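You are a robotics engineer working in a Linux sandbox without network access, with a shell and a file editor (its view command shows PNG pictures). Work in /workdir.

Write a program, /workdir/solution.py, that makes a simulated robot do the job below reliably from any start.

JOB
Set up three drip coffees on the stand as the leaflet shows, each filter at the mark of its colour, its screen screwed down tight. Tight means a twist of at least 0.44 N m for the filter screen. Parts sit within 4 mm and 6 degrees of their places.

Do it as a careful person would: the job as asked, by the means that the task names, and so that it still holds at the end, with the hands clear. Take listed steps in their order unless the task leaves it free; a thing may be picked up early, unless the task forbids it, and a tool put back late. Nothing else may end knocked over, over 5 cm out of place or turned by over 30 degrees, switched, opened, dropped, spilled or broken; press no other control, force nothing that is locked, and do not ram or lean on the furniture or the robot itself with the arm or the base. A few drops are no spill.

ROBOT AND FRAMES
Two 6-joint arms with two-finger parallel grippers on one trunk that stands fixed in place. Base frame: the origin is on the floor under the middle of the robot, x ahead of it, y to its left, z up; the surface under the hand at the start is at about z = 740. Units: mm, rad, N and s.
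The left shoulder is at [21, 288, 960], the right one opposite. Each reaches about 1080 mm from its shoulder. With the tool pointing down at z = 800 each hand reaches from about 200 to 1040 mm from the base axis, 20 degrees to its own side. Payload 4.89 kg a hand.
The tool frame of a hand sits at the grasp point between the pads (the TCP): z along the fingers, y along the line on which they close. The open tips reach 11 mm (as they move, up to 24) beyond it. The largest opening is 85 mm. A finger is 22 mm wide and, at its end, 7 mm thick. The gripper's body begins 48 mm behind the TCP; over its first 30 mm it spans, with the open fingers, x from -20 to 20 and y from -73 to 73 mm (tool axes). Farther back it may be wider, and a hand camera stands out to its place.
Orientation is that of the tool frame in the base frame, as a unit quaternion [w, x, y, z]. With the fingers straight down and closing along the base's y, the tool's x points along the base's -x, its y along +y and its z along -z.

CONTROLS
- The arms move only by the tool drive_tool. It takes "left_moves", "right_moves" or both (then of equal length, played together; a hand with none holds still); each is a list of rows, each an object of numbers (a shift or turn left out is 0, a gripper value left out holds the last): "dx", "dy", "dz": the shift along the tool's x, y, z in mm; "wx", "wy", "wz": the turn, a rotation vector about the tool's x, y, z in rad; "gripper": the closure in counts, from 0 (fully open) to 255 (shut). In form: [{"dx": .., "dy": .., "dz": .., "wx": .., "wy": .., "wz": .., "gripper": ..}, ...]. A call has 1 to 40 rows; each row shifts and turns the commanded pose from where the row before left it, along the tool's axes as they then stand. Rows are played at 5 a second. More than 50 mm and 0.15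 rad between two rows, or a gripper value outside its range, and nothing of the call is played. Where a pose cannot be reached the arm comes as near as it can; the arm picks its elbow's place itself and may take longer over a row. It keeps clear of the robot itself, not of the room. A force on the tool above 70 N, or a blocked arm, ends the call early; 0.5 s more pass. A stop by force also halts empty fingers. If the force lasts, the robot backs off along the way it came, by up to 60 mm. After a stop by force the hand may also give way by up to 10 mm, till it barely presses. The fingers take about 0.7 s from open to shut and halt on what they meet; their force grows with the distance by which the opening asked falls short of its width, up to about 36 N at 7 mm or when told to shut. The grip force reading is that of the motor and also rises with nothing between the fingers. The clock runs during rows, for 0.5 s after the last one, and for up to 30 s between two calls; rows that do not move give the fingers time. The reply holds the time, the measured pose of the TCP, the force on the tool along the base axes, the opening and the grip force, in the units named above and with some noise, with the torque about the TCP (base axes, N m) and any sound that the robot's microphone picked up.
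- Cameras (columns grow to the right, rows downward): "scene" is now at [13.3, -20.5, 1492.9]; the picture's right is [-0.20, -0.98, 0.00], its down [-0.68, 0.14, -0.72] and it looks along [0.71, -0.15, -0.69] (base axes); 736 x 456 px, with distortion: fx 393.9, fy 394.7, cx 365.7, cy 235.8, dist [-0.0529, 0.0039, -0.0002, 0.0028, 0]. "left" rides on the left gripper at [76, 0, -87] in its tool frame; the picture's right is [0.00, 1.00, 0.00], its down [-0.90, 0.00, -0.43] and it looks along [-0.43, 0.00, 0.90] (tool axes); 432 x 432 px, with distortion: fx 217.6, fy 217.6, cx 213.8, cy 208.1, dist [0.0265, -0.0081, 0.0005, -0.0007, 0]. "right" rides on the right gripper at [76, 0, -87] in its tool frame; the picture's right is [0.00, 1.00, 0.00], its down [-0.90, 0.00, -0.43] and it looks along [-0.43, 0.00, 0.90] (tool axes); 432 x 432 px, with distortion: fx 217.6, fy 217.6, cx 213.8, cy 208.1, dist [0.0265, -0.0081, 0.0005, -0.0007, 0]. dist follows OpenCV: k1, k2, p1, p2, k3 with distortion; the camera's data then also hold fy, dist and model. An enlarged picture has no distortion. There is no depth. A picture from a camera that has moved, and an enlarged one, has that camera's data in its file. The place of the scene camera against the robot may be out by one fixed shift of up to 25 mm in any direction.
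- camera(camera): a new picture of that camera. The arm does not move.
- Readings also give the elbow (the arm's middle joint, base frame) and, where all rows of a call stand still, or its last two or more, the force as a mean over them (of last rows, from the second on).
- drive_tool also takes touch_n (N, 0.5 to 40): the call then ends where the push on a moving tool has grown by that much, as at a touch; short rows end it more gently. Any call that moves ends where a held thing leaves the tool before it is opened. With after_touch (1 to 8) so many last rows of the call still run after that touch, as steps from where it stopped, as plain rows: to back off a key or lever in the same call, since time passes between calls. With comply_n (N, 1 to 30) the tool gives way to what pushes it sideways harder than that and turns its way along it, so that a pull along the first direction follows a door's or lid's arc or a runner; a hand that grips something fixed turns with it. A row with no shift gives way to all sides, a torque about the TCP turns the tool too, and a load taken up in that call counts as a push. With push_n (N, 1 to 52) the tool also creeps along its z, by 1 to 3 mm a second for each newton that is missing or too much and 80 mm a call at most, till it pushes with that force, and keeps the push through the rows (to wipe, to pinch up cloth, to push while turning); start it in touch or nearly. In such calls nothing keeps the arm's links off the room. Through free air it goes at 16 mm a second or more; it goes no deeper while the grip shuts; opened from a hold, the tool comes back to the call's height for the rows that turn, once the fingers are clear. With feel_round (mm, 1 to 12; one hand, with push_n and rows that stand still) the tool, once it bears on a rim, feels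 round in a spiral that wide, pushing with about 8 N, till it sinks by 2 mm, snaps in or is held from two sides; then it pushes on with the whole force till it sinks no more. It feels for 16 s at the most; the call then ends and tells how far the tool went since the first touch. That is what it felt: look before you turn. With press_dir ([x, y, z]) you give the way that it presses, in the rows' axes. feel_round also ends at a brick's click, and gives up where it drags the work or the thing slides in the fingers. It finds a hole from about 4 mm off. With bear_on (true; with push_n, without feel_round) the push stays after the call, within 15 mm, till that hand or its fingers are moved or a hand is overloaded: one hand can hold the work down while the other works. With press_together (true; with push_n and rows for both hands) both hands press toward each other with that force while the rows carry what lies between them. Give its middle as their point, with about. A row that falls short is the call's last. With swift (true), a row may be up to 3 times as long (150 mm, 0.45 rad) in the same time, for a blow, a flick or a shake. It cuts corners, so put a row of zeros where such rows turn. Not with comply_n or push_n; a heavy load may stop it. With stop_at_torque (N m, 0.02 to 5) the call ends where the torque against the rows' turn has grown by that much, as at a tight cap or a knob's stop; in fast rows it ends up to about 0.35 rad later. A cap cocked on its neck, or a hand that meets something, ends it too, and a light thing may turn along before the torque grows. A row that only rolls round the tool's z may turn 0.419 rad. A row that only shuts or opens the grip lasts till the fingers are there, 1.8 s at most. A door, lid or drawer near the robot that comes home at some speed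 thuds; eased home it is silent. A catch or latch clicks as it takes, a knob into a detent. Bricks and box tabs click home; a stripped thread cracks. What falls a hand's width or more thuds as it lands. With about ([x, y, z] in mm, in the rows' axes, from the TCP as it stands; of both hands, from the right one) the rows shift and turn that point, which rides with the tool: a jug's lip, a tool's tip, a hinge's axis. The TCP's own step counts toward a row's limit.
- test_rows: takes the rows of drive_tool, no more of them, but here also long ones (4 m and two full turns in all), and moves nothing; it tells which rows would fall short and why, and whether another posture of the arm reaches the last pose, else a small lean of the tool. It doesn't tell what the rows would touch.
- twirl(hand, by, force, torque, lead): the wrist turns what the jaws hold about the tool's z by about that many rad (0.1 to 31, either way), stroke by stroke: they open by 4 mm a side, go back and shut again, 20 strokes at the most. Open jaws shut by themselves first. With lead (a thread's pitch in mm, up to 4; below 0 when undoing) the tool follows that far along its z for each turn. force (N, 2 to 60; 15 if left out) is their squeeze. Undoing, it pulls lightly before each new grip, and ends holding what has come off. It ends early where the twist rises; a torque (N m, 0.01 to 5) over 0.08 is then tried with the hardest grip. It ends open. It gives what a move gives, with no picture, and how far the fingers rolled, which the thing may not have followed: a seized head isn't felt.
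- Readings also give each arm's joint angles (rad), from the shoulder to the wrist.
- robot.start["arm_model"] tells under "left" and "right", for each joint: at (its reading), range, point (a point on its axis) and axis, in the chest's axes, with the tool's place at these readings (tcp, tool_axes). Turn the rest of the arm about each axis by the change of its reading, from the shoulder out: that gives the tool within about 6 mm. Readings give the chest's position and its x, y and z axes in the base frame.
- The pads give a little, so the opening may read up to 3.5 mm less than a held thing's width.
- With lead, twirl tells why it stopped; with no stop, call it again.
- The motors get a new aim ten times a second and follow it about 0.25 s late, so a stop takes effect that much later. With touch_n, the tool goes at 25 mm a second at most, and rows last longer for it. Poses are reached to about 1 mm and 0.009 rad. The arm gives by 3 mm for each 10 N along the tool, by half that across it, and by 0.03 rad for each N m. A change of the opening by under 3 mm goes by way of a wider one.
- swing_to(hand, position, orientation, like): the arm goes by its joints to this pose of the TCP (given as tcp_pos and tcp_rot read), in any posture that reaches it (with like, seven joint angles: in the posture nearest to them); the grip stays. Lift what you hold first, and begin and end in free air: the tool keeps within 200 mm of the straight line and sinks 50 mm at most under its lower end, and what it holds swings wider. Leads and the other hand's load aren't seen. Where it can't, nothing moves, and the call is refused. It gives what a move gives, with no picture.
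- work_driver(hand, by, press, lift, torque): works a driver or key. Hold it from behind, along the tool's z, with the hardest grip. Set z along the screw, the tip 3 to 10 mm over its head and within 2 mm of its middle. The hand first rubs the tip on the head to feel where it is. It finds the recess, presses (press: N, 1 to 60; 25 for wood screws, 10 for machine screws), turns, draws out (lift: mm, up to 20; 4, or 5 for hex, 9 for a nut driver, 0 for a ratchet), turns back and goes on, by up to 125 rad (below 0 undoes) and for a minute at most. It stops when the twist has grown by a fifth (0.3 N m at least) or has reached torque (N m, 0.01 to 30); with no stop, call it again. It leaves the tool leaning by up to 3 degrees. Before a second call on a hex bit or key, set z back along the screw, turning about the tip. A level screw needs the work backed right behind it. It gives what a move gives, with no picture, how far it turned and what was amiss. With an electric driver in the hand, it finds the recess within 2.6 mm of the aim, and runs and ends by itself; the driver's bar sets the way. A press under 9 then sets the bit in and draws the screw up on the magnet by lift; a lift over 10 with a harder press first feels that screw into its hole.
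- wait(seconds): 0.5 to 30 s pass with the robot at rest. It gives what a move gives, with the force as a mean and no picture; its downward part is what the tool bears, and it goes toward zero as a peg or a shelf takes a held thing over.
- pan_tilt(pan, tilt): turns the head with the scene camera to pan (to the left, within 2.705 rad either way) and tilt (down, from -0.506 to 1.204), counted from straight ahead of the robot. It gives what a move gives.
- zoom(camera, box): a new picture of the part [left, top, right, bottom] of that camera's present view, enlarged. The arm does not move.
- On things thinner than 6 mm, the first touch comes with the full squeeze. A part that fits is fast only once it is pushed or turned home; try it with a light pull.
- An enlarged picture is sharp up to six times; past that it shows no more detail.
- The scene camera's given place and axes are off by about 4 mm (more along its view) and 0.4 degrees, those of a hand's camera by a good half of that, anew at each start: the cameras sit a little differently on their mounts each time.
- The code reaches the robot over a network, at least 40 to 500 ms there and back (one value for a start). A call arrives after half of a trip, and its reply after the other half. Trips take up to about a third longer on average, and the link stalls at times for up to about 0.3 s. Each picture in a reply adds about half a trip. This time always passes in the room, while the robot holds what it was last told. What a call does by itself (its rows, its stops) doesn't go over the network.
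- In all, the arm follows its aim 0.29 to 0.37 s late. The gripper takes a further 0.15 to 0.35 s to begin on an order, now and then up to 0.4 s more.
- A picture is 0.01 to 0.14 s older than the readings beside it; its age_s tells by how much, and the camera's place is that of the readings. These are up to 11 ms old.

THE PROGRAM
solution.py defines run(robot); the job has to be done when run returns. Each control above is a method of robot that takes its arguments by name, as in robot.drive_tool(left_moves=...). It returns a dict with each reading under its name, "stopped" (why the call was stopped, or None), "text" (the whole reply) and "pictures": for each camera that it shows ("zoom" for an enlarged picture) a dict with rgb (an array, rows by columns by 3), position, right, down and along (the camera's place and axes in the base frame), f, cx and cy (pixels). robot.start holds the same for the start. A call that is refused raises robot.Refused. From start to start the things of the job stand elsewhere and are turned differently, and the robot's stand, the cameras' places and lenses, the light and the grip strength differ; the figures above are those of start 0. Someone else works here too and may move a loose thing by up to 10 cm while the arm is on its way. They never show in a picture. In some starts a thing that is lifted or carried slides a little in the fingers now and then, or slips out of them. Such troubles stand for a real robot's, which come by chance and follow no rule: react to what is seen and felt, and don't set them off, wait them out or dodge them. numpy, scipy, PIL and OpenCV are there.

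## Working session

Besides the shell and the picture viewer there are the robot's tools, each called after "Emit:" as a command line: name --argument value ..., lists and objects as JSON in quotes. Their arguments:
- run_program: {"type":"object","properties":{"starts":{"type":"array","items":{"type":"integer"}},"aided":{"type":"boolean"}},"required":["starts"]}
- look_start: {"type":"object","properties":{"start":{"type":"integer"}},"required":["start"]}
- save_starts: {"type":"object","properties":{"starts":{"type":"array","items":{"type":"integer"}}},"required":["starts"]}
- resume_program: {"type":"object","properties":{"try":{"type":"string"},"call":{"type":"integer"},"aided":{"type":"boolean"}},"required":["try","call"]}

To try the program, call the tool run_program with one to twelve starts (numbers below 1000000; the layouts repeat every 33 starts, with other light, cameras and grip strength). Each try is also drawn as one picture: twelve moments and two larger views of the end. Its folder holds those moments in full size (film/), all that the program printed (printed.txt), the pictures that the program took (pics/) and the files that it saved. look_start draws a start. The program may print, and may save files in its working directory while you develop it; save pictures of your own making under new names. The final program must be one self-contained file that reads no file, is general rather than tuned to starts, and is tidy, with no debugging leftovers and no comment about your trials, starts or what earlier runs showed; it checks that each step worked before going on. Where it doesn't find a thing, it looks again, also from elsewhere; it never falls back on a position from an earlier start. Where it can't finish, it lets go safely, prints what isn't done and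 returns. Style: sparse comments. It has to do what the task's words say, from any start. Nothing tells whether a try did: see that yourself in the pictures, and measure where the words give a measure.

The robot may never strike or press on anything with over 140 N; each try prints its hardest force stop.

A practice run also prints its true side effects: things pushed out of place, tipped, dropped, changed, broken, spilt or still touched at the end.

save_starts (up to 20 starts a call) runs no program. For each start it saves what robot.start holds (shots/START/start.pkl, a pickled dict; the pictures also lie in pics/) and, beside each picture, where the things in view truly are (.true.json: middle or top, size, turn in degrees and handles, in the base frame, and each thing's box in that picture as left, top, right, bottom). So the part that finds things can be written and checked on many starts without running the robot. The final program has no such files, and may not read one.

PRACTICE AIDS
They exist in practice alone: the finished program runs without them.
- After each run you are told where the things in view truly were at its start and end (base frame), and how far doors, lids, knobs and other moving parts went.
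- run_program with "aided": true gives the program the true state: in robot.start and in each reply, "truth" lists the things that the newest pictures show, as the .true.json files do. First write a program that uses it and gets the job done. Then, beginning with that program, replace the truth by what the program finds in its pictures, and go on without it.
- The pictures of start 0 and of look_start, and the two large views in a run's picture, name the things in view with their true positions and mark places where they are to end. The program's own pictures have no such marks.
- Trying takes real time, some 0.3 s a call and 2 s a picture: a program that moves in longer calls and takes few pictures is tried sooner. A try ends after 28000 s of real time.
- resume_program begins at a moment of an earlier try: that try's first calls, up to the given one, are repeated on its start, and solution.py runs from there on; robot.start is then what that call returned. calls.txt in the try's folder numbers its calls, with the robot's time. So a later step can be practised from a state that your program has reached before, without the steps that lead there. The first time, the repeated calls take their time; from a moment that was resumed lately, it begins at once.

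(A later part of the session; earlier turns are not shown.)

```bash
cd /workdir && sed -n 330,620p src/f_job.py
```

```text
                return
        raise Trouble(f'no free way for the {part}')

    def costs(self, part, pose, placing, skip=()):
        return {side: grip_costs(self.room, side, part.shape, pose, [part, *skip], placing) for side in SIDES}

    @staticmethod
    def plans(take, give):
        return sorted((cost, side, *rest) for side in SIDES for cost, *rest in transfers(take[side], give[side]))

    def detour(self, part, take, near, onward=None):
        """(cost, plans, spot) for moving a part to a free spot, from which it may have to go on."""
        options = [(NEVER, [], None)]
        for rank, spot in enumerate(free_spots(self.room, part, near)):
            first = self.plans(take, self.costs(part, spot, True))
            second = self.plans(self.costs(part, spot, False), onward) if first and onward else [(0,)]
            if first and second:
                options.append((first[0][0] + second[0][0] + 0.2 * rank, first, spot))
        return min(options, key=lambda option: option[0])

    def make_way(self, point, works):
        """Moves aside a loose part near the point, without which the thing to be done works."""
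        room = self.room
        near = sorted(room.loose(), key=lambda part: norm(part.pose[:2] - point))
        for skip in [[part] for part in near[:5]] + [near[:count] for count in range(2, 7)]:
            if works(skip):
                for part in skip:
                    aside = np.array([room.table[0] + 170, room.table[1] + 330 * np.sign(part.pose[1] - room.table[1])])
                    _, plans, spot = self.detour(part, self.costs(part, part.pose, False), aside)
                    if plans:
                        return self.carry(part, plans, spot)
        raise Trouble('there is no room to work')

    def add_one(self, shape):
        """Brings one more part of this shape to its stack, or at least nearer to it."""
        room = self.room
        wells = [well for well in range(3) if len(room.stack(well)) == STEPS.index(shape)]
        pairs = [(part, well) for part in room.loose() for well in wells
                 if part.shape is shape and part.colour in ('tint', room.marks[well])]
        if not pairs:
            raise Trouble(f'a {shape.name} is missing')
        takes = {part: self.costs(part, part.pose, False) for part in dict(pairs)}
        gives = {well: self.costs(part, self.seat(shape, well), True, room.stack(well)[2:3] + room.stack(well)[-1:])
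                 for well, part in {well: part for part, well in pairs}.items()}
        options = [(self.plans(takes[part], gives[well]), part, well) for part, well in pairs]

        def rank(option):
            """Far wells come first, so that no hand has to reach over a finished one."""
            plans, part, well = option
            base = ARM_BASE[:2] * (1, SIDES[plans[0][1]]) if plans else None
            return plans[0][0] - norm(room.wells()[well, :2] - base) / 15 if plans else NEVER + min(
                cost.min() for cost, _ in takes[part].values())

        plans, part, well = min(options, key=rank)
        direct = plans[0][0] if plans else NEVER
        if direct > 20:
            cost, first, spot = self.detour(part, takes[part], np.array([680, room.stand[1]]), gives[well])
            if cost + 2 < direct:
                return self.carry(part, first, spot)
        if plans:
            return self.carry(part, plans, self.seat(shape, well), well)
        self.make_way(part.pose[:2], lambda skip: part not in skip and any(
            cost.min() < NEVER for cost, _ in self.costs(part, part.pose, False, skip).values()))

    # ---- the stand

    def bring_stand(self):
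        """Draws the empty stand nearer, by the web between two wells, if a well is too far for an upright hand."""
        room = self.room
        goal = stand_move(room)
        if goal is None:
            return self.make_way(room.stand[:2], lambda skip: stand_move(room, skip) is not None)
        options = []
        for side, x, quarter in ((s, x, q) for s in SIDES for x in (-47, 47) for q in (-np.pi / 2, np.pi / 2)):
            stops = [(pose[:3] + spin(pose[5]) @ (x, 8, 19.5 + rise), tool(pose[5] + quarter))
                     for pose in (room.stand, goal) for rise in (0, BACK)]
            spare, roll, gap = room.judge(side, *map(np.array, zip(*stops)), hand_balls(62)[16:])
            options.append((strain(spare, roll, gap + 6).max() + NEVER * (np.ptp(roll) > 2), side, x, quarter))
        cost, side, x, quarter = min(options)
        if cost >= NEVER:
            raise Trouble('the stand cannot be taken')
        hand = self.hands[side]
        hand.open(62)
        self.travel(hand, room.stand[:3] + spin(room.stand[5]) @ (x, 8, 19.5 + BACK), tool(room.stand[5] + quarter))
        self.sight_stand(hand)
        web = room.stand[:3] + spin(room.stand[5]) @ (x, 8, 19.5)
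        hand.glide(web + 18 * UP, tool(room.stand[5] + quarter))
        if not hand.feel(hand.position - 16 * UP) and hand.close(43):
            hand.glide(hand.position + 5 * UP)
            stopped = hand.move(goal[:3] + spin(goal[5]) @ (x, 8, hand.position[2] - goal[2]), tool(goal[5] + quarter),
                                step=4, touch_n=8)
            hand.feel(hand.position - 10 * UP, 8)
            angle = np.arctan2(hand.rotation[1, 0], hand.rotation[0, 0]) - quarter
            room.stand = np.r_[(hand.position - spin(angle) @ (x, 8, 0))[:2], room.stand[2:5], angle]
        hand.open(62)
        hand.glide(hand.position + (BACK + 30) * UP)
        self.sight_stand(hand)

    # ---- screwing

    def tighten(self, well):
        """One hand holds the cup while the other screws the screen down."""
        room = self.room
        plan = screwing_plan(room, well)
        if plan is None:
            return self.make_way(room.wells()[well, :2], lambda skip: screwing_plan(room, well, skip) is not None)
        _, turner, holder, (position, rotation), stroke, deep = plan
        turner, holder = self.hands[turner], self.hands[holder]
        cup, screen = room.stack(well)[2:]
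        turner.open(26)
        self.travel(turner, np.r_[cup.pose[:2], KNOB_HEIGHT + 20], tool(stroke[0]), [screen])
        holder.open(72)
        self.travel(holder, position - BACK * rotation[:, 2], rotation, alone=False)
        try:
            holder.glide(position - 50 * rotation[:, 2], rotation)
            holder.aim(np.zeros(3), position - 50 * rotation[:, 2])
            if holder.feel(holder.position + 50 * rotation[:, 2], 5) or not holder.close(56):
                raise Trouble(f'the fingers missed the {cup}')
            centre = (holder.position + 5 * holder.rotation[:, 2])[:2]
            centre += ((cup.pose[:2] - centre) @ unit(rotation[:2, 2])) * unit(rotation[:2, 2])
            self.run_down(turner, centre, stroke, deep)
            self.wrench(turner, holder)
            screen.pose[2] = SEATS[SCREEN] - THREAD + SCREEN.height / 2
            self.tight.add(well)
        finally:
            turner.open(19)
            turner.move(np.r_[turner.position[:2], KNOB_HEIGHT + 20], step=12)
            holder.open(72)
            holder.move(holder.position - BACK * holder.rotation[:, 2], step=15)
        self.park(holder)

    def run_down(self, hand, centre, stroke, deep):
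        """Turns the knob stroke by stroke until it resists, and ends with the fingertips on the screen's disc."""
        def roll(heading, now):
            count = int(abs(heading - now) / 0.4) + 1
            if hand.drive([{'wz': (now - heading) / count}] * count):
                raise Trouble('the wrist was stopped')

        def heading_now():
            angle = np.arctan2(hand.rotation[1, 0], hand.rotation[0, 0]) - stroke.mean()
            return stroke.mean() + (angle + np.pi) % (2 * np.pi) - np.pi

        turned, count = 0.0, int((stroke[0] - stroke[1]) / 0.2)
        while turned < 32:
            roll(stroke[0], heading_now())
            hand.glide(np.r_[centre, max(KNOB_HEIGHT - 1 - turned / 3.5, KNOB_HEIGHT - THREAD)], tool(stroke[0]), 8)
            hand.aim(np.array([0, 0, 20.0]), np.r_[centre, 0])
            if not hand.close(16):
                raise Trouble('the fingers missed the knob')
            stopped = hand.drive([{'dz': 0.5}] + [{'wz': 0.2, 'dz': 0.057}] * count, stop_at_torque=0.15)
            turned += stroke[0] - heading_now()
            hand.open(19 if stopped else 24)
            if stopped:
                roll(deep, heading_now())
                hand.aim(np.array([0, 0, 20.0]), np.r_[centre, 0])
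                hand.feel(np.r_[hand.position[:2], DISC_HEIGHT - 4], 6)
                if hand.position[2] < DISC_HEIGHT + 1.8:
                    return
                hand.glide(np.r_[hand.position[:2], KNOB_HEIGHT - 2], step=10)
                turned += 1
        raise Trouble('the screen does not screw down')

    def wrench(self, hand, holder):
        """The knob alone slips too soon, so the fingertips also bear on the disc while the hand turns."""
        start, rotation = hand.position, hand.rotation
        for push in (42, 52, 52):
            if not hand.close(16):
                raise Trouble('the fingers missed the knob')
            hand.drive([{'dz': 0.0}] * 4, push_n=push)
            twists = [0.0]
            while len(twists) <= 20 and np.mean(twists[-2:]) < TIGHT:
                hand.drive([{'wz': 0.06 if twists[-1] < TIGHT else 0.01}], push_n=push)
                twists.append((hand.read('wrist_torque')[2] - holder.read('wrist_torque')[2]) / 2)
            hand.ease()
            hand.open(19)
            if np.mean(twists[-2:]) >= TIGHT:
                return
            hand.glide(hand.position + 3 * UP)
            hand.glide(start + 3 * UP, rotation)
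            hand.feel(start - 3 * UP, 6)
        raise Trouble('the screen does not get tight')

    # ---- the whole

    def to_do(self):
        """The next step of the leaflet, or None."""
        room = self.room
        depths = [len(room.stack(well)) for well in range(3)]
        if not any(depths) and not wells_in_reach(room, room.stand, 6):
            return self.bring_stand
        for well, depth in enumerate(depths):
            if depth == 4 and well not in self.tight:
                return lambda: self.tighten(well)
        return (lambda: self.add_one(STEPS[min(depths)])) if min(depths) < len(STEPS) else None

    def recover(self):
        """After a mishap: empties the hands and looks at the table anew."""
        for hand in self.hands.values():
            if hand.part and not hand.holds():
                hand.open(GRIPS[hand.part.shape][1])
            elif hand.part:
                self.set_aside(hand)
        self.survey()
        self.search()

    def set_aside(self, hand):
        part = hand.part
        lean = np.radians(angle_between(hand.held[1], -UP))
        row = np.argmin(np.abs(LEANS - lean))
        roll = posture(hand.side, hand.position, hand.rotation)[1]
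        options = []
        for spot in free_spots(self.room, part, hand.position[:2]):
            cost, rolls = grip_costs(self.room, hand.side, part.shape, spot, [], True)
            cost = cost[row] + np.abs(rolls[row] - roll)
            options.append((cost.min(), HEADINGS[np.argmin(cost)], spot))
        cost, heading, spot = min(options, key=lambda option: option[0], default=(NEVER, 0, None))
        if cost >= NEVER:
            raise Trouble(f'there is no place for the {part}')
        self.place(hand, heading, LEANS[row], spot)

    def review(self):
        """Checks from above that each stack still stands; what has gone from it counts as missing."""
        room = self.room
        views = [(hand, *self.viewpoints(hand, room.stand[:3] + 110 * UP, 250)) for hand in self.hands.values()]
        hand, positions, rotations, costs, _ = min(views, key=lambda view: view[3].min())
        self.travel(hand, positions[np.argmin(costs)], rotations[np.argmin(costs)])
        for well in range(3):
            for part in reversed(room.stack(well)):
                if self.measure(hand, part, part.pose, STANDING)[0] > 0.25:
                    break
                room.parts.remove(part)
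            if len(room.stack(well)) < 4:
                self.tight.discard(well)

    def work(self):
        self.survey()
        self.calibrate()
        self.search()
        mishaps, upset = 0, False
        for _ in range(90):
            try:
                if upset:
                    self.recover()
                    upset = False
                step = self.to_do()
                if step is None:
                    self.review()
                    if self.to_do() is None:
                        return
                    raise Trouble('a stack has come apart')
                step()
            except Trouble as trouble:
                print('Trouble:', trouble)
                mishaps, upset = mishaps + 1, True
                if mishaps > 8:
                    raise

    def leave(self):
        for hand in self.hands.values():
            try:
                if hand.part and hand.holds():
                    self.set_aside(hand)
                self.park(hand)
            except Trouble as trouble:
                print('Trouble:', trouble)

    def report(self):
        for well in range(3):
            depth = len(self.room.stack(well))
            undone = [shape.name for shape in STEPS[depth:]] + ['screwing down'] * (well not in self.tight)
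            if undone:
                print(f'Not done at well {well + 1}:', ', '.join(undone))


def run(robot):
    job = Job(robot)
    try:
        job.work()
    except (Trouble, robot.Refused) as trouble:
        print('Giving up:', trouble)
    job.leave()
    job.report()
```

```bash
cd /workdir && cat dev/log.py dev/mock.py dev/x1.py dev/t3.py dev/ds.py dev/ov.py; nproc; free -g; ls runs | head -80
```

```text
# ---- dev logging
import time as _t, pickle as _pk
_T0=_t.time()
import builtins as _b
_LOG=open('log.txt','w')
def print(*a):
    _b.print(*a,file=_LOG,flush=True)
    if str(a[0]).startswith(('Trouble','Giving','Not done','cpu')): _b.print(*a)
def _now(job): return '%5.0f/%4.0f'%(job.hands['left'].readings['t'],_t.time()-_T0)
_TRUTH={}
def _near(name,p):
    T=[t for t in _TRUTH.get('last') or [] if name in t['name']]
    if not T: return ''
    t=min(T,key=lambda t:norm(np.array(t['centre'])-p[:3]))
    return 'truth d=%s tilt %s'%(np.round(p[:3]-t['centre'],1),t['tilt'])
class _Spy:
    def __init__(s,robot): s._r=robot; s.start=robot.start; s.Refused=robot.Refused; s.n=0
    def __getattr__(s,name):
        def call(**kw):
            r=getattr(s._r,name)(**kw); s.n+=1
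            if r.get('truth'):
                for t in r['truth']: _TRUTH.setdefault('all',{})[(t['name'],)+tuple(np.round(np.array(t['centre'][:2])/25))]=t
                _TRUTH['last']=r['truth']; _TRUTH['n']=s.n
            if name=='drive_tool':
                ex=[l for l in r['text'].split('\n') if not l.startswith(('t:','left','right','chest','head','stopped'))]
                if ex: print('    #%d'%s.n,str(ex)[:260])
                if r['stopped'] and 'as much as was asked' not in r['stopped']: print('    #%d STOP'%s.n,r['stopped'][:160])
            return r
        return call
def _wrap(cls,name,before=None,after=None):
    f=getattr(cls,name)
    def g(self,*a,**k):
        if before: before(self,*a,**k)
        r=f(self,*a,**k)
        if after: after(self,r,*a,**k)
        return r
    setattr(cls,name,g)
_r=lambda v,n=1:np.round(v,n)+0
_wrap(Job,'measure',after=lambda j,r,h,part,pose,*a,**k:print('  #%d measure'%j.robot.n,part,'%.2f'%r[0],_r(r[1][:3]),'moved',_r(r[1][:3]-pose[:3]),'tilt %.1f'%np.degrees(norm(r[1][3:5])),_near(part.shape.name,r[1])))
_wrap(Job,'inspect',after=lambda j,r,h:print('    held',_r(h.held[0]),_r(np.degrees(h.held[1])),'open',h.read('opening')))
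_wrap(Job,'pick',before=lambda j,h,part,hd,ln:print(_now(j),'#%d PICK'%j.robot.n,part,_r(part.pose[:3],0),h.side,'head %.0f lean %.0f'%(np.degrees(hd),np.degrees(ln))))
_wrap(Job,'place',before=lambda j,h,hd,ln,goal,well=None:print(_now(j),'#%d PLACE'%j.robot.n,h.part,_r(goal[:3]),well,'head %.0f'%np.degrees(hd)))
_wrap(Job,'tighten',before=lambda j,w:print(_now(j),'#%d TIGHTEN'%j.robot.n,w))
_wrap(Job,'bring_stand',before=lambda j:print(_now(j),'#%d BRING'%j.robot.n,_r(j.room.stand,2)))
_wrap(Job,'sight_stand',after=lambda j,r,h:print('  stand',_r(j.room.stand,2),_near('stand',j.room.stand)))
_wrap(Hand,'feel',after=lambda h,r,p,*a:print('    feel',h.side,r,'short',_r(h.position-p),'F',h.read('ft_force')))
_wrap(Hand,'aim',after=lambda h,r,point,target:print('    aim',_r((target-h.position-h.rotation@point)[:2],2)))
def _room(j,r=None):
    R=j.room; print(_now(j),'#%d'%j.robot.n,'stand',_r(R.stand,2),R.marks,'table',_r(R.table[[0,1,5]],2),'leaflet',_r(R.leaflet[[0,1,5]],2),'boards',[_r(b[[0,1,5]],2).tolist() for b in R.boards],'missing',[(s.name,c) for s,c in j.missing()],'shift',_r(j.scene_shift))
_wrap(Job,'survey',after=_room)
_calibrate=calibrate
def calibrate(pictures,stand):
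    m,s=_calibrate(pictures,stand); print('  mount',_r(m[:3],2),_r(np.degrees(m[3:]),2),'stand',_r(s[:2],2),_r(np.degrees(s[5]),2),len(pictures),_near('stand',s)); return m,s
def _dump(j,r=None):
    _room(j); R=j.room
    _pk.dump(dict(stand=R.stand,table=R.table,leaflet=R.leaflet,boards=R.boards,marks=R.marks,parts=[(p.shape.name,p.colour,p.pose,p.well) for p in R.parts],mounts={s:h.mount for s,h in j.hands.items()},shift=j.scene_shift),open('room.pkl','wb'))
_wrap(Job,'calibrate',after=_dump)
_plan=screwing_plan
def screwing_plan(*a):
    p=_plan(*a)
    if p and len(a)==2: print('  screwing',round(p[0],1),p[1],'holder z',_r(p[3][1][:,2],2),_r(np.degrees(p[4]),0),round(np.degrees(p[5])))
    return p
def _yaws(h):
    return [(t['name'][-3:],t['yaw']) for t in _TRUTH.get('last') or [] if t['name'][-3:] in('een','cup') and norm(np.array(t['centre'][:2])-h.position[:2])<15],_TRUTH.get('n')
def _tell(j,r=None):
    print('  truth',[(t['name'],t['centre'],t['tilt']) for t in _TRUTH.get('last') or [] if t['tilt']>12 or t['centre'][2]<700])
_wrap(Job,'survey',after=_tell)
_wrap(Job,'review',before=lambda j:print(_now(j),'#%d REVIEW'%j.robot.n))
_drive=Hand.drive
def _d(h,rows,**o):
    r=_drive(h,rows,**o)
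    if 'push_n' in o or 'stop_at_torque' in o: print('    tw',bool(r),h.read('wrist_torque')[2],h.readings[('left' if h.side=='right' else 'right')+'_wrist_torque'][2],h.read('ft_force'),h.read('tcp_pos'),h.read('opening'),_yaws(h))
    return r
Hand.drive=_d
_run=run
def run(robot):
    import resource
    _run(_Spy(robot))
    print('cpu %.0f s, real %.0f s, peak %.0f MB'%(_t.process_time(),_t.time()-_T0,resource.getrusage(0).ru_maxrss/1e3))
"""Kinematic mock: checks the planner on true layouts without the simulator."""
import sys,pickle,json,time,glob,copy
sys.path.insert(0,'/workdir')
import numpy as np
src=''.join(open(f).read() for f in sorted(glob.glob('/workdir/src/[a-y]_*.py')))
exec(compile(src,'sol','exec'))
KIND={'glass':GLASS,'saucer':SAUCER,'cup':CUP,'screen':SCREEN,'lid':LID}
def load_room(f):
    r=pickle.load(open(f,'rb')); R=Room()
    R.stand,R.table,R.leaflet,R.boards,R.marks=r['stand'],r['table'],r['leaflet'],r['boards'],r['marks']
    for n,c,p,w in r['parts']:
        P=Part(KIND[n],c,p); P.well=w; R.parts.append(P)
    return R
class Bot:
    Refused=RuntimeError
    def __init__(s):
        s.start=pickle.load(open('/workdir/shots/3/start.pkl','rb')); s.rows=0; s.calls=0
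        s.p={k:PARKED[k].copy() for k in SIDES}; s.R={k:tool(np.pi) for k in SIDES}
        s.start.update(s.rd())
    def rd(s):
        d={'stopped':None,'t':s.rows*.2+s.calls*.9}
        for k in SIDES:
            d[k+'_tcp_pos']=s.p[k].tolist(); d[k+'_tcp_rot']=np.roll(Rotation.from_matrix(s.R[k]).as_quat(),1).tolist(); d[k+'_wrist_torque']=[0,0,0]
        return d
    def drive_tool(s,**kw):
        s.calls+=1
        for k in SIDES:
            for r in kw.get(k+'_moves',[]):
                d=np.array([r.get(a,0) for a in('dx','dy','dz')],float); w=np.array([r.get(a,0) for a in('wx','wy','wz')],float)
                assert norm(d)<=50 and (norm(w)<=.15 or (norm(w[:2])==0 and norm(w)<=.419)),r
                s.p[k]=s.p[k]+s.R[k]@d; s.R[k]=s.R[k]@turn(w); s.rows+=1
                sp,ro,_=posture(k,s.p[k],s.R[k])
                if sp<-0.5: print('   !! out of reach',k,np.round(s.p[k]),round(float(sp),1))
        return s.rd()

def _to_do(j):
    room=j.room
    d=[len(room.stack(w)) for w in range(3)]
    if max(d)==4: return (lambda: j.tighten(int(np.argmax(d)))) if not j.tight else None
    return lambda: j.add_one(STEPS[max(d)])
Job.to_do=_to_do
Job.review=lambda j:None
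def _wrench(j,h,H):
    p0,r0=h.position,h.rotation
    c=(p0+r0@[0,0,20])
    def yaw():
        T=h.readings.get('truth') or []
        y={t['name'][-3:]:t['yaw'] for t in T if norm(np.array(t['centre'][:2])-p0[:2])<15}
        return y.get('een',0)-y.get('cup',0)
    def ax(k): return k.read('wrist_torque')[2]+np.cross(k.position-c,k.read('ft_force'))[2]/1000
    def tw(): return '%d/%d'%(round(100*ax(h)),round(-100*ax(H)))
    def trial(name,tilt=(0,0),off=0,push=52,extra=0,fast=0,grip=True,n=12):
        R=r0@turn(np.radians([tilt[0],tilt[1],0]))
        P=p0+r0@[off,0,-8]-R@[0,0,-8]
        h.glide(h.position+4*UP); h.glide(P+4*UP,R); h.aim(np.zeros(3),P)
        t=h.feel(h.position-8*UP,6); z=h.position[2]
        if grip: h.close(16)
        h.drive([{'dz':0.}]*4,push_n=push)
        o={'push_n':push}
        if extra: h.drive([{'dz':extra/4}]*4); o={}
        y0=yaw(); out=[]; F=[]
        for i in range(n):
            R=h.rotation; w=R.T@[0,0,-(fast or .06)]; ab=R.T@(np.r_[c[:2],h.position[2]]-h.position)
            if fast: s=h.drive([{'wz':fast}]*3,stop_at_torque=.56,**o); out.append(str((bool(s),tw())))
            else: s=h.drive([dict(zip(('wx','wy','wz'),w.tolist()))],about=ab.tolist(),**o); out.append(tw())
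            F.append(round(h.read('ft_force')[2]))
        print('Trouble-no',name,'z %.1f %.1f'%(z,h.position[2]),' '.join(out),y0,yaw(),'F',min(F),max(F),h.read('ft_force'),h.read('wrist_torque'),h.read('opening'),h.read('finger_force'),h.readings['stopped'])
        h.ease(); h.open(19)
    trial('base',n=20)
    trial('tilt y+2',tilt=(0,2))
    trial('tilt x+2',tilt=(2,0))
    trial('tilt y-2.5 off5',tilt=(0,-2.5),off=5)
    trial('tilt y+2.5 off-5',tilt=(0,2.5),off=-5)
    trial('tilt xy off-4',tilt=(2,2.5),off=-4)
    trial('63 N',extra=3.3)
    trial('base',n=12)
Job.wrench=_wrench
import sys,resource; sys.path.insert(0,'/workdir/dev')
from vt import *
print(resource.getrusage(0).ru_maxrss/1e3)
class B:
    def __init__(s,d,ns): s.start=pickle.load(open('shots/3/start.pkl','rb')); s.f=[f'{d}/pics/{n:03d}_zoom.png' for n in ns]
    def pan_tilt(s,**k): pass
    def zoom(s,**k): return {'pictures':{'zoom':load(s.f.pop(0))}}
j=Job(B('runs/017_start3',[5,6,7,8])); j.park=lambda h:None
t=time.time(); j.survey(); print(time.time()-t,j.missing(),j.room.table,resource.getrusage(0).ru_maxrss/1e3)
"""Dataset of close-ups from logged runs."""
import re,glob,os,json,pickle,numpy as np
from PIL import Image
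def vec(s): return np.array([float(x) for x in s.split()])
def shot(f):
    d=json.load(open(f[:-3]+'json')); d['rgb']=np.array(Image.open(f).convert('RGB')); return d
def items(pattern='/workdir/runs/0[12][781]_*/'):
    for d in sorted(glob.glob(pattern)):
        if not os.path.exists(d+'room.pkl') or not os.path.exists(d+'log.txt'): continue
        calls=[int(l.split()[0]) for l in open(d+'calls.txt') if l.split() and l.split()[-1]=='zoom']
        pics=sorted(glob.glob(d+'pics/*_zoom.png'),key=lambda f:int(os.path.basename(f).split('_')[0]))
        pic=dict(zip(calls,pics)); room=pickle.load(open(d+'room.pkl','rb'))
        L=open(d+'log.txt').read().split('\n'); side=None; ctx=None; lean=0
        for i,l in enumerate(L):
            m=re.search(r'PICK (.*?) \[.*\] (\w+) head (\S+) lean (\S+)',l)
            if m: side,ctx,lean,name=m[2],'pick',float(m[4]),m[1]
            m=re.search(r'PLACE (.*?) \[(.*)\] (\w+) head',l)
            if m: ctx='place'; goal=vec(m[2]); well=m[3]; name=m[1]; felt=False
            if 'REVIEW' in l: ctx='review'
            if 'feel' in l: felt=True
            m=re.match(r'\s+#(\d+) measure (.*?) (\d\.\d\d) \[(.*?)\] moved \[(.*?)\] tilt (\S+) truth d=\[(.*?)\] tilt (\d+)',l)
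            if m and ctx!='review':
                kind=ctx if ctx=='pick' else 'held' if 'held' in L[i+1] else 'check' if felt else 'seat'
                est=vec(m[4])
                yield dict(run=d.split('/')[-2],n=int(m[1]),file=pic.get(int(m[1])),name=m[2],score=float(m[3]),est=est,prior=est-vec(m[5]),tilt=float(m[6]),
                    truth=est-vec(m[7]),ttilt=int(m[8]),kind=kind,lean=lean,mount=room['mounts'][side],goal=goal if ctx=='place' else None,well=well if ctx=='place' else None,line=i,L=L)
import sys; sys.path.insert(0,'/workdir/dev'); sys.path.insert(0,'/workdir')
from mock import *
from ds import items,shot
from PIL import Image
def shape_of(it): 
    s=KIND[it['name'].split()[-1]]; return s,(it['name'].split()[0] if s in TINTED else 'tint')
def draw(sh,P,shape,pose,k=2,col=(0,255,0)):
    im=cv2.resize(sh['rgb'],None,fx=k,fy=k,interpolation=cv2.INTER_CUBIC)
    for u,v in P.edges: im[int(k*v+k/2),int(k*u+k/2)]=(255,0,255)
    _,(fr,),(pts,_,_,_)=next(shape.views(P.eye,pose[None]))
    for u,v in P.project(pose[:3]+pts@fr.T): cv2.circle(im,(int(k*u+k/2),int(k*v+k/2)),2,col,-1)
    return im
def save(ims,cols,f='/workdir/pics/a.png'):
    while len(ims)%cols: ims.append(0*ims[0])
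    Image.fromarray(np.vstack([np.hstack(ims[i:i+cols]) for i in range(0,len(ims),cols)])).save(f)
2
               total        used        free      shared  buff/cache   available
Mem:               3           0           3           0           0           3
Swap:              0           0           0
002_start0
003_start3
004_start3
005_start3
006_start3
007_start3
008_start3
009_start3
010_start3
011_start3
012_start3
013_start3
014_start13
015_start0
015_start1
015_start2
015_start3
016_start3
017_start3
018_start0
018_start1
018_start10
018_start11
018_start16
018_start2
018_start4
018_start5
018_start6
018_start7
018_start8
018_start9
019_start9
020_start8
021_start7
021_start8
```

View /workdir/start0/pics/000_scene.png

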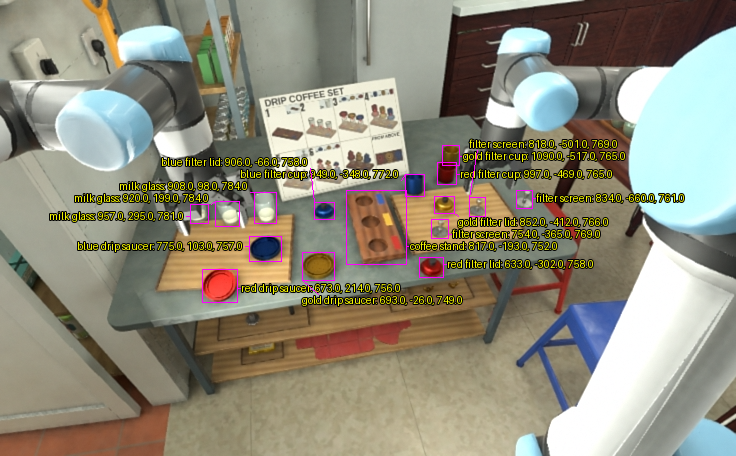

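```bash
cd /workdir && for d in runs/018_start*; do echo "== $d"; grep -nE "^(Trouble|Giving|Not done|cpu)|STOP|leaves|left the" $d/log.txt | cut -c1-170 | head -14; done
```

```text
== runs/018_start0
30:    #76 STOP stopped in row 12 (left hand): the held thing left the tool; the commanded pose is now the measured one
31:Trouble: the left hand was stopped on its way
34:Trouble: a glass is missing
37:Trouble: a glass is missing
40:Trouble: a glass is missing
43:Trouble: a glass is missing
46:Trouble: a glass is missing
49:Trouble: a glass is missing
52:Trouble: a glass is missing
58:Trouble: the fingers missed the glass
59:Giving up: the fingers missed the glass
60:Not done at well 1: glass, saucer, cup, screen, lid, screwing down
61:Not done at well 2: saucer, cup, screen, lid, screwing down
62:Not done at well 3: saucer, cup, screen, lid, screwing down
== runs/018_start1
88:    #209 STOP stopped in row 7 (right hand): the held thing left the tool; the commanded pose is now the measured one
89:Trouble: the right hand was stopped on its way
133:    #321 STOP stopped in row 12 (left hand): the torque grew by the amount asked; the commanded pose is now the measured one
177:Trouble: the screen does not sit right
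209:Trouble: the screen does not go home
235:Trouble: the screen does not go home
261:Trouble: the screen does not go home
287:Trouble: the screen does not go home
313:Trouble: the screen does not go home
339:Trouble: the screen does not go home
365:Trouble: the screen does not go home
366:Giving up: the screen does not go home
392:Trouble: the screen does not go home
393:Not done at well 1: screen, lid, screwing down
== runs/018_start10
133:Trouble: the fingers missed the screen
147:Trouble: there is no room to work
151:Trouble: there is no room to work
155:Trouble: there is no room to work
159:Trouble: there is no room to work
163:Trouble: there is no room to work
167:Trouble: there is no room to work
171:Trouble: there is no room to work
175:Trouble: there is no room to work
176:Giving up: there is no room to work
177:Not done at well 1: lid, screwing down
178:Not done at well 2: screen, lid, screwing down
179:Not done at well 3: screen, lid, screwing down
180:cpu 139 s, real 1372 s, peak 276 MB
== runs/018_start11
88:Trouble: the blue saucer does not go home
101:Trouble: the fingers missed the blue saucer
134:Trouble: the blue saucer does not go home
173:Trouble: the blue saucer does not go home
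256:    #567 STOP stopped in row 13 (right hand): the torque grew by the amount asked; the commanded pose is now the measured one
326:Trouble: the screen does not get tight
334:    #699 STOP stopped in row 4 (right hand): the torque grew by the amount asked; the commanded pose is now the measured one
404:Trouble: the screen does not get tight
412:    #828 STOP stopped in row 4 (right hand): the torque grew by the amount asked; the commanded pose is now the measured one
482:Trouble: the screen does not get tight
490:    #956 STOP stopped in row 4 (right hand): the torque grew by the amount asked; the commanded pose is now the measured one
560:Trouble: the screen does not get tight
568:    #1081 STOP stopped in row 4 (right hand): the torque grew by the amount asked; the commanded pose is now the measured one
638:Trouble: the screen does not get tight
== runs/018_start16
15:Trouble: the stand is not where it was
38:Trouble: the glass does not sit right
45:Trouble: the stand is not where it was
168:    #400 STOP stopped in row 12 (left hand): the torque grew by the amount asked; the commanded pose is now the measured one
219:Trouble: the screen does not sit right
251:Trouble: the screen does not go home
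273:    #583 STOP stopped in row 4 (left hand): the arm was blocked (forearm on something outside); the commanded pose is now the measured one
274:Trouble: the left hand was stopped on its way
276:    #584 STOP stopped in row 2 (left hand): the arm was blocked; the commanded pose is now the measured one
277:Trouble: the left hand was stopped on its way
279:    #585 STOP stopped in row 2 (left hand): the arm was blocked; the commanded pose is now the measured one
280:Trouble: the left hand was stopped on its way
289:    #594 STOP stopped in row 4 (left hand): the arm was blocked (forearm on something outside); the commanded pose is now the measured one
290:Trouble: the left hand was stopped on its way
== runs/018_start2
120:    #280 STOP stopped in row 12 (right hand): the torque grew by the amount asked; the commanded pose is now the measured one
168:Trouble: the screen does not sit right
200:Trouble: the screen does not go home
226:Trouble: the screen does not go home
252:Trouble: the screen does not go home
278:Trouble: the screen does not go home
304:Trouble: the screen does not go home
330:Trouble: the screen does not go home
356:Trouble: the screen does not go home
382:Trouble: the screen does not go home
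383:Giving up: the screen does not go home
409:Trouble: the screen does not go home
410:Not done at well 1: lid
411:Not done at well 2: screen, lid, screwing down
== runs/018_start4
47:Trouble: the gold saucer does not sit right
67:    #162 STOP stopped in row 10 (right hand): the held thing left the tool; the commanded pose is now the measured one
68:Trouble: the right hand was stopped on its way
82:Trouble: no free way for the gold saucer
87:Trouble: the gold saucer is not where it was
101:Trouble: the gold saucer is not where it was
106:Trouble: the gold saucer is not where it was
111:Trouble: the gold saucer is not where it was
116:Trouble: the gold saucer is not where it was
121:Trouble: the gold saucer is not where it was
122:Giving up: the gold saucer is not where it was
123:Not done at well 1: cup, screen, lid, screwing down
124:Not done at well 2: saucer, cup, screen, lid, screwing down
125:Not done at well 3: cup, screen, lid, screwing down
== runs/018_start5
20:    #54 STOP stopped in row 7 (left hand): the held thing left the tool; the commanded pose is now the measured one
21:Trouble: the left hand was stopped on its way
118:Trouble: there is no room to work
122:Trouble: there is no room to work
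126:Trouble: there is no room to work
130:Trouble: there is no room to work
134:Trouble: there is no room to work
138:Trouble: there is no room to work
142:Trouble: there is no room to work
146:Trouble: there is no room to work
147:Giving up: there is no room to work
148:Not done at well 1: lid, screwing down
149:Not done at well 2: screen, lid, screwing down
150:Not done at well 3: screen, lid, screwing down
== runs/018_start6
20:Trouble: the stand is not where it was
43:Trouble: the stand is not where it was
56:Trouble: the stand is not where it was
69:Trouble: the stand is not where it was
82:Trouble: the stand is not where it was
95:Trouble: the stand is not where it was
108:Trouble: the stand is not where it was
121:Trouble: the stand is not where it was
134:Trouble: the stand is not where it was
135:Giving up: the stand is not where it was
142:Not done at well 1: glass, saucer, cup, screen, lid, screwing down
143:Not done at well 2: saucer, cup, screen, lid, screwing down
144:Not done at well 3: saucer, cup, screen, lid, screwing down
145:cpu 188 s, real 1286 s, peak 226 MB
== runs/018_start7
125:    #331 STOP stopped in row 12 (left hand): the torque grew by the amount asked; the commanded pose is now the measured one
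195:Trouble: the screen does not get tight
203:    #463 STOP stopped in row 4 (left hand): the torque grew by the amount asked; the commanded pose is now the measured one
273:Trouble: the screen does not get tight
281:    #592 STOP stopped in row 4 (left hand): the torque grew by the amount asked; the commanded pose is now the measured one
338:Trouble: the screen does not sit right
370:Trouble: the screen does not go home
396:Trouble: the screen does not go home
422:Trouble: the screen does not go home
448:Trouble: the screen does not go home
474:Trouble: the screen does not go home
500:Trouble: the screen does not go home
501:Giving up: the screen does not go home
527:Trouble: the screen does not go home
== runs/018_start8
120:    #281 STOP stopped in row 12 (right hand): the torque grew by the amount asked; the commanded pose is now the measured one
190:Trouble: the screen does not get tight
198:    #410 STOP stopped in row 4 (right hand): the torque grew by the amount asked; the commanded pose is now the measured one
266:    #549 STOP stopped in row 12 (right hand): the torque grew by the amount asked; the commanded pose is now the measured one
336:Trouble: the screen does not get tight
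344:    #666 STOP stopped in row 3 (right hand): the torque grew by the amount asked; the commanded pose is now the measured one
392:Trouble: the screen does not sit right
400:Trouble: the blue cup is not on its place any more
407:Trouble: the screen is not where it was set down
410:Trouble: a screen is missing
413:Trouble: a screen is missing
416:Trouble: a screen is missing
419:Trouble: a screen is missing
420:Giving up: a screen is missing
== runs/018_start9
15:Trouble: the stand is not where it was
146:    #324 STOP stopped in row 12 (left hand): the torque grew by the amount asked; the commanded pose is now the measured one
167:Trouble: the screen does not sit right
199:Trouble: the screen does not go home
221:    #469 STOP stopped in row 5 (left hand): the arm was blocked (forearm on something outside); the commanded pose is now the measured one
222:Trouble: the left hand was stopped on its way
224:    #470 STOP stopped in row 2 (left hand): the arm was blocked; the commanded pose is now the measured one
225:Trouble: the left hand was stopped on its way
227:    #471 STOP stopped in row 2 (left hand): the arm was blocked (forearm on something outside); the commanded pose is now the measured one
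228:Trouble: the left hand was stopped on its way
230:    #472 STOP stopped in row 2 (left hand): the arm was blocked (forearm on something outside); the commanded pose is now the measured one
231:Trouble: the left hand was stopped on its way
264:    #500 STOP stopped in row 5 (left hand): the arm was blocked (forearm on something outside); the commanded pose is now the measured one
265:Trouble: the left hand was stopped on its way
```

```bash
cd /workdir && ls runs/018_start0 && sed -n 1,70p runs/017_start3/log.txt | cut -c1-200; cat shots/0/pics/*scene*.true.json | head -c 1200
```

```text
calls.txt
film
film.png
log.txt
pics
printed.txt
room.pkl
solution.py
{"time_s": 0.0, "things": [{"name": "coffee stand", "centre": [817.0, -193.0, 752.0], "size": [270.0, 110.0, 24.0], "yaw": 0.0, "tilt": 0, "foot_top_z": [740.0, 764.0], "box": [346, 190, 406, 264]}, {"name": "milk glass", "centre": [957.0, 295.0, 781.0], "size": [56.0, 56.0, 72.0], "yaw": 177.0, "tilt": 14, "foot_top_z": [738.0, 823.0], "box": [190, 204, 208, 223]}, {"name": "red drip saucer", "centre": [673.0, 214.0, 756.0], "size": [80.0, 80.0, 19.0], "yaw": -101.0, "tilt": 20, "foot_top_z": [732.0, 780.0], "box": [202, 269, 237, 302]}, {"name": "red filter cup", "centre": [997.0, -469.0, 765.0], "size": [56.0, 56.0, 50.0], "yaw": -100.0, "tilt": 0, "foot_top_z": [740.0, 790.0], "box": [437, 162, 456, 184]}, {"name": "red filter lid", "centre": [633.0, -302.0, 758.0], "size": [59.0, 56.0, 36.0], "yaw": 63.0, "tilt": 0, "foot_top_z": [740.0, 776.0], "box": [419, 257, 443, 277]}, {"name": "milk glass", "centre": [920.0, 199.0, 784.0], "size": [56.0, 56.0, 72.0], "yaw": -130.0, "tilt": 0, "foot_top_z": [748.0, 820.0], "box": [215, 201, 239, 226]}, {"name": "gold drip saucer", "centre": [693.0, -26.0, 749.0], "size":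 [80.0, 80.0, 19.0], "yaw": 126.0, "tilt": 0, "foot_top_z": [740.0, sed: can't read runs/017_start3/log.txt: No such file or directory
```

```bash
cd /workdir && sed -n 1,104p runs/018_start11/log.txt | cut -c1-190
```

```text
    6/ 116 #7 stand [ 826.82 -132.62  752.      0.      0.      4.71] ['red', 'gold', 'blue'] table [ 611.4  -130.74    0.  ] leaflet [1019.74 -167.71    0.  ] boards [[815.92, 184.67, 0.01]
  truth [('blue drip saucer', [685.0, 314.0, 756.0], 21), ('blue filter cup', [675.0, -411.0, 770.0], 13)]
  mount [ 1.18 -0.74  1.15] [-0.29  0.15  0.24] stand [ 824.18 -119.78] 270.01 4 truth d=[-0.8  0.2  0. ] tilt 0
  mount [1.82 2.16 2.06] [-0.12 -0.1   0.17] stand [ 824.69 -120.2 ] 269.73 4 truth d=[-0.3 -0.2  0. ] tilt 0
   90/ 195 #28 stand [ 824.44 -119.99  752.      0.      0.      4.71] ['red', 'gold', 'blue'] table [ 609.02 -118.11    0.  ] leaflet [1017.36 -155.08    0.  ] boards [[813.54, 197.3, 0.01]
   90/ 195 #28 PICK glass [784. 403. 780.] left head 330 lean 30
  #33 measure glass 0.74 [785.7 403.9 773.2] moved [ 0.  -0.3 -2.1] tilt 0.7 truth d=[-0.3 -0.1 -2.8] tilt 0
    feel left False short [-1.1  1.2  0.1] F [-0.4, 0.3, -0.6]
  117/ 227 #37 PLACE glass [ 832.2 -214.   788. ] 2 head 285
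  stand [ 824.35 -119.77  752.      0.      0.      4.71] truth d=[-0.7  0.2  0. ] tilt 0
  #42 measure glass 0.73 [ 829.5 -213.9  810.7] moved [-0.5  0.3  0. ] tilt 1.0 truth d=[-0.5  0.1 -3.3] tilt 1
    held [-10.4   0.4  29. ] [ 29.4  -0.5 -49.2] open 55.5
    aim [-0.11 -0.52]
    feel left True short [ 1.  -1.3  2.4] F [0.8, 0.3, -0.2]
  #52 measure glass 0.68 [ 829.4 -213.1  789.9] moved [-3.9  1.3  1.2] tilt 1.9 truth d=[-2.6  0.9 -0.1] tilt 5
  142/ 291 #52 PICK glass [969. 198. 781.] left head 315 lean 30
  #56 measure glass 0.75 [967.2 197.7 778.9] moved [ 0.  -0.2 -0.4] tilt 10.2 truth d=[-0.8 -0.3 -1.1] tilt 10
    feel left False short [-0.9 -0.9 -0.8] F [0.0, 0.8, -0.8]
  160/ 330 #60 PLACE glass [ 832.3 -119.8  788. ] 1 head 285
  stand [ 824.07 -119.77  752.      0.      0.      4.71] truth d=[-0.9  0.2  0. ] tilt 0
  #65 measure glass 0.76 [ 831.  -121.1  815.6] moved [-0.4  0.5 -1.6] tilt 1.6 truth d=[-1.  -0.1 -2.4] tilt 1
    held [-10.8   0.2  26.3] [ 29.9   0.3 -48.9] open 53.9
    aim [ 0.35 -0.24]
    feel left True short [0.6 0.6 2. ] F [0.1, 0.0, 0.1]
  #75 measure glass 0.79 [ 832.9 -120.1  787.5] moved [ 0.4 -1.6  1.8] tilt 1.3 truth d=[-0.1 -1.1 -0.5] tilt 0
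  183/ 387 #75 PICK glass [746.  64. 781.] right head 90 lean 0
  #80 measure glass 0.65 [742.   62.9 782.8] moved [ 0.4 -0.2 -0.3] tilt 0.4 truth d=[ 0.  -1.1 -1.2] tilt 0
    feel right False short [-2.1  1.1 -0.5] F [-0.2, 0.2, -0.2]
  207/ 425 #84 PLACE glass [832.  -25.8 788. ] 0 head 75
  stand [ 824.71 -120.44  752.      0.      0.      4.71] truth d=[-0.3 -0.4 -0. ] tilt 0
  #88 measure glass 0.70 [835.1 -25.7 816.5] moved [-0.2 -0.1  0.4] tilt 0.0 truth d=[ 0.1 -1.7 -0.5] tilt 1
    held [-0.6 -0.2 24.6] [  0.2   0.  -57.3] open 54.4
    aim [0.24 0.23]
    feel right True short [-1.6 -1.3  3.9] F [-0.1, 0.5, 0.7]
  #95 measure glass 0.65 [831.9 -28.1 787.1] moved [ 0.5 -0.1  0. ] tilt 0.5 truth d=[-0.1 -1.1 -0.9] tilt 0
  225/ 464 #95 PICK gold saucer [942. 321. 754.] left head 75 lean 20
  #100 measure gold saucer 0.85 [935.5 319.2 757.8] moved [ 0.  -0.5 -1.2] tilt 1.4 truth d=[-0.5  0.2  0.8] tilt 0
    aim [-0.45 -0.36]
    feel left False short [-0.5 -0.6 -0.6] F [-0.2, -0.3, 0.1]
  254/ 504 #109 PLACE gold saucer [ 833.5 -120.8  826.5] 1 head 15
  #112 measure glass 0.76 [ 833.  -119.1  787.5] moved [-0.5  1.8 -0.5] tilt 0.7 truth d=[-0.  -0.1 -0.5] tilt 0
  #114 measure gold saucer 0.81 [ 834.6 -118.9  849.3] moved [-0.5 -0.4 -0.4] tilt 1.8 truth d=[-0.4  0.1  0.3] tilt 2
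    held [-3.9  0.2 11.9] [ 21.   -0.8 -53.3] open 79.3
    aim [-0.59  0.37]
    feel left True short [1.  0.8 6.1] F [-0.2, -1.2, 0.5]
  #124 measure gold saucer 0.88 [ 834.5 -118.8  827. ] moved [-0.1 -0.2  0.4] tilt 0.4 truth d=[-0.5  0.2  0. ] tilt 0
  278/ 566 #124 PICK red saucer [817. 186. 755.] left head 315 lean 0
  #128 measure red saucer 0.85 [812.3 185.  757.4] moved [-0.1 -0.1  2.6] tilt 0.4 truth d=[-0.7 -0.   0.4] tilt 0
    aim [0.31 0.05]
    feel left False short [-0.7 -0.2  1. ] F [0.1, -0.6, 0.4]
  305/ 618 #135 PLACE red saucer [832.  -27.8 826.5] 0 head 300
  #137 measure glass 0.82 [831.1 -26.4 787.6] moved [-0.9  1.3 -0.4] tilt 1.2 truth d=[-0.9  0.6 -0.4] tilt 0
  #139 measure red saucer 0.78 [830.2 -28.9 848.2] moved [-0.3 -0.6  1.8] tilt 4.0 truth d=[-0.8  0.1  0.2] tilt 4
    held [0.1 0.6 9.4] [  0.4  -4.  -57.2] open 79.7
    aim [ 0.16 -0.08]
    feel left True short [0.4 1.  5.9] F [-0.2, -0.6, 2.2]
  #145 measure red saucer 0.87 [831.3 -25.7 826.5] moved [ 0.  -0.4 -0.5] tilt 0.2 truth d=[-0.7  0.3 -0.5] tilt 0
  320/ 670 #145 PICK blue saucer [683. 309. 751.] right head 225 lean 0
  #150 measure blue saucer 0.88 [685.5 313.8 756.7] moved [-0.1  0.3  0.4] tilt 20.4 truth d=[ 0.5 -0.2  0.7] tilt 21
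    aim [ 0.24 -0.16]
    feel right False short [ 0.6 -1.  -0.5] F [0.5, 0.4, 0.5]
  349/ 725 #157 PLACE blue saucer [ 829.3 -214.   826.5] 2 head 120
  #159 measure glass 0.62 [ 831.  -212.5  789.4] moved [1.7 1.5 1.4] tilt 0.7 truth d=[-1.   1.5 -0.6] tilt 5
  #161 measure blue saucer 0.85 [ 831.7 -210.3  845.7] moved [ 0.4 -1.1  0.3] tilt 3.9 truth d=[ 0.7 -1.3 -0.3] tilt 4
    held [-1.1 -0.2 10.8] [  0.7   3.6 -57.2] open 79.2
    aim [-1.45 -0.74]
    feel right True short [ 0.5 -0.5  7.8] F [-0.2, 0.3, 0.5]
  #170 measure blue saucer 0.84 [ 829.7 -212.5  848.9] moved [ 0.  -0.2  0.4] tilt 2.0 truth d=[-0.3 -0.5 -0.1] tilt 2
    held [-1.3 -0.3 10.3] [  2.5   4.1 -57.1] open 79.2
    aim [-0.5  0. ]
    feel right True short [0.6 0.1 7.3] F [-0.6, -0.1, -0.1]
  #179 measure blue saucer 0.82 [ 831.  -211.6  848.8] moved [ 0.2  0.5 -0.2] tilt 3.7 truth d=[-0.  -0.6 -0.2] tilt 4
    held [-1.   0.1 10.6] [  6.1   4.4 -56.8] open 79.2
    aim [-0.63  0.6 ]
    feel right True short [0.2 0.7 8.7] F [-1.1, 0.5, -0.2]
  #188 measure blue saucer 0.82 [ 831.6 -211.8  848.6] moved [ 0.2 -0.1 -0.2] tilt 0.9 truth d=[ 0.6 -0.8  0.6] tilt 1
    held [-1.2  0.2 10.8] [  7.2   4.4 -56.7] open 79.2
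    aim [-0.05  0.25]
    feel right True short [ 1.1 -0.3  7.5] F [0.3, -1.2, 0.2]
  #195 measure blue saucer 0.82 [ 829.4 -211.3  849. ] moved [-0.1  0.   0. ] tilt 0.6 truth d=[ 0.4 -0.3  0. ] tilt 1
    held [-1.2  0.1 10.8] [  7.5   4.3 -56.6] open 79.2
    aim [-0.5  -0.56]
    feel right True short [-0.7 -0.7  8. ] F [0.1, 0.9, -0.3]
  #204 measure blue saucer 0.84 [ 830.2 -213.6  849.3] moved [ 0.1 -0.1  0. ] tilt 2.6 truth d=[ 0.2 -0.6  0.3] tilt 3
    held [-1.3  0.2 10.8] [ 10.2   4.3 -56.2] open 79.2
    aim [ 0.08 -0.33]
    feel right True short [1.3 0.5 9.5] F [-0.5, 0.0, 1.1]
Trouble: the blue saucer does not go home
  425/ 909 #208 PLACE blue saucer [ 704.  -193.1  749.5] None head 105
  #212 measure blue saucer 0.86 [ 702.8 -192.   766.7] moved [-0.2 -0.5  0.1] tilt 4.3 truth d=[-0.2 -1.  -0.3] tilt 4
    held [-1.8 -0.2 10.6] [ 10.6   4.3 -56.1] open 79.2
    aim [-0.13 -0.14]
    feel right True short [ 1.3 -0.1  5. ] F [0.2, 1.3, -0.3]
  #217 measure blue saucer 0.91 [ 705.7 -192.8  749.6] moved [0.2 0.3 0. ] tilt 0.1 truth d=[ 0.7 -0.8  0.6] tilt 0
  447/ 969 #224 stand [ 824.71 -120.44  752.      0.      0.      4.71] ['red', 'gold', 'blue'] table [ 609.16 -117.47    0.  ] leaflet [ 1.01643e+03 -1.55480e+02  1.00000e-02] boards [[815.
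  truth [('blue filter cup', [675.0, -411.0, 770.0], 13)]
  447/ 969 #224 PICK blue saucer [ 701. -191.  754.] right head 300 lean 0
  #227 measure blue saucer 0.79 [ 705.  -192.8  749.6] moved [-0.3  0.2 -0.2] tilt 0.1 truth d=[ 0.  -0.8  0.6] tilt 0
    aim [0.19 0.24]
    feel right True short [-0.4 -0.9  4.9] F [0.8, 1.2, 1.3]
Trouble: the fingers missed the blue saucer
  485/1042 #240 stand [ 824.71 -120.44  752.      0.      0.      4.71] ['red', 'gold', 'blue'] table [ 609.21 -117.5     0.  ] leaflet [1017.39 -155.01    0.  ] boards [[815.22, 197.53, 0.0
  truth [('blue filter cup', [675.0, -411.0, 770.0], 13)]
  485/1043 #240 PICK blue saucer [ 671. -184.  754.] right head 75 lean 0
```

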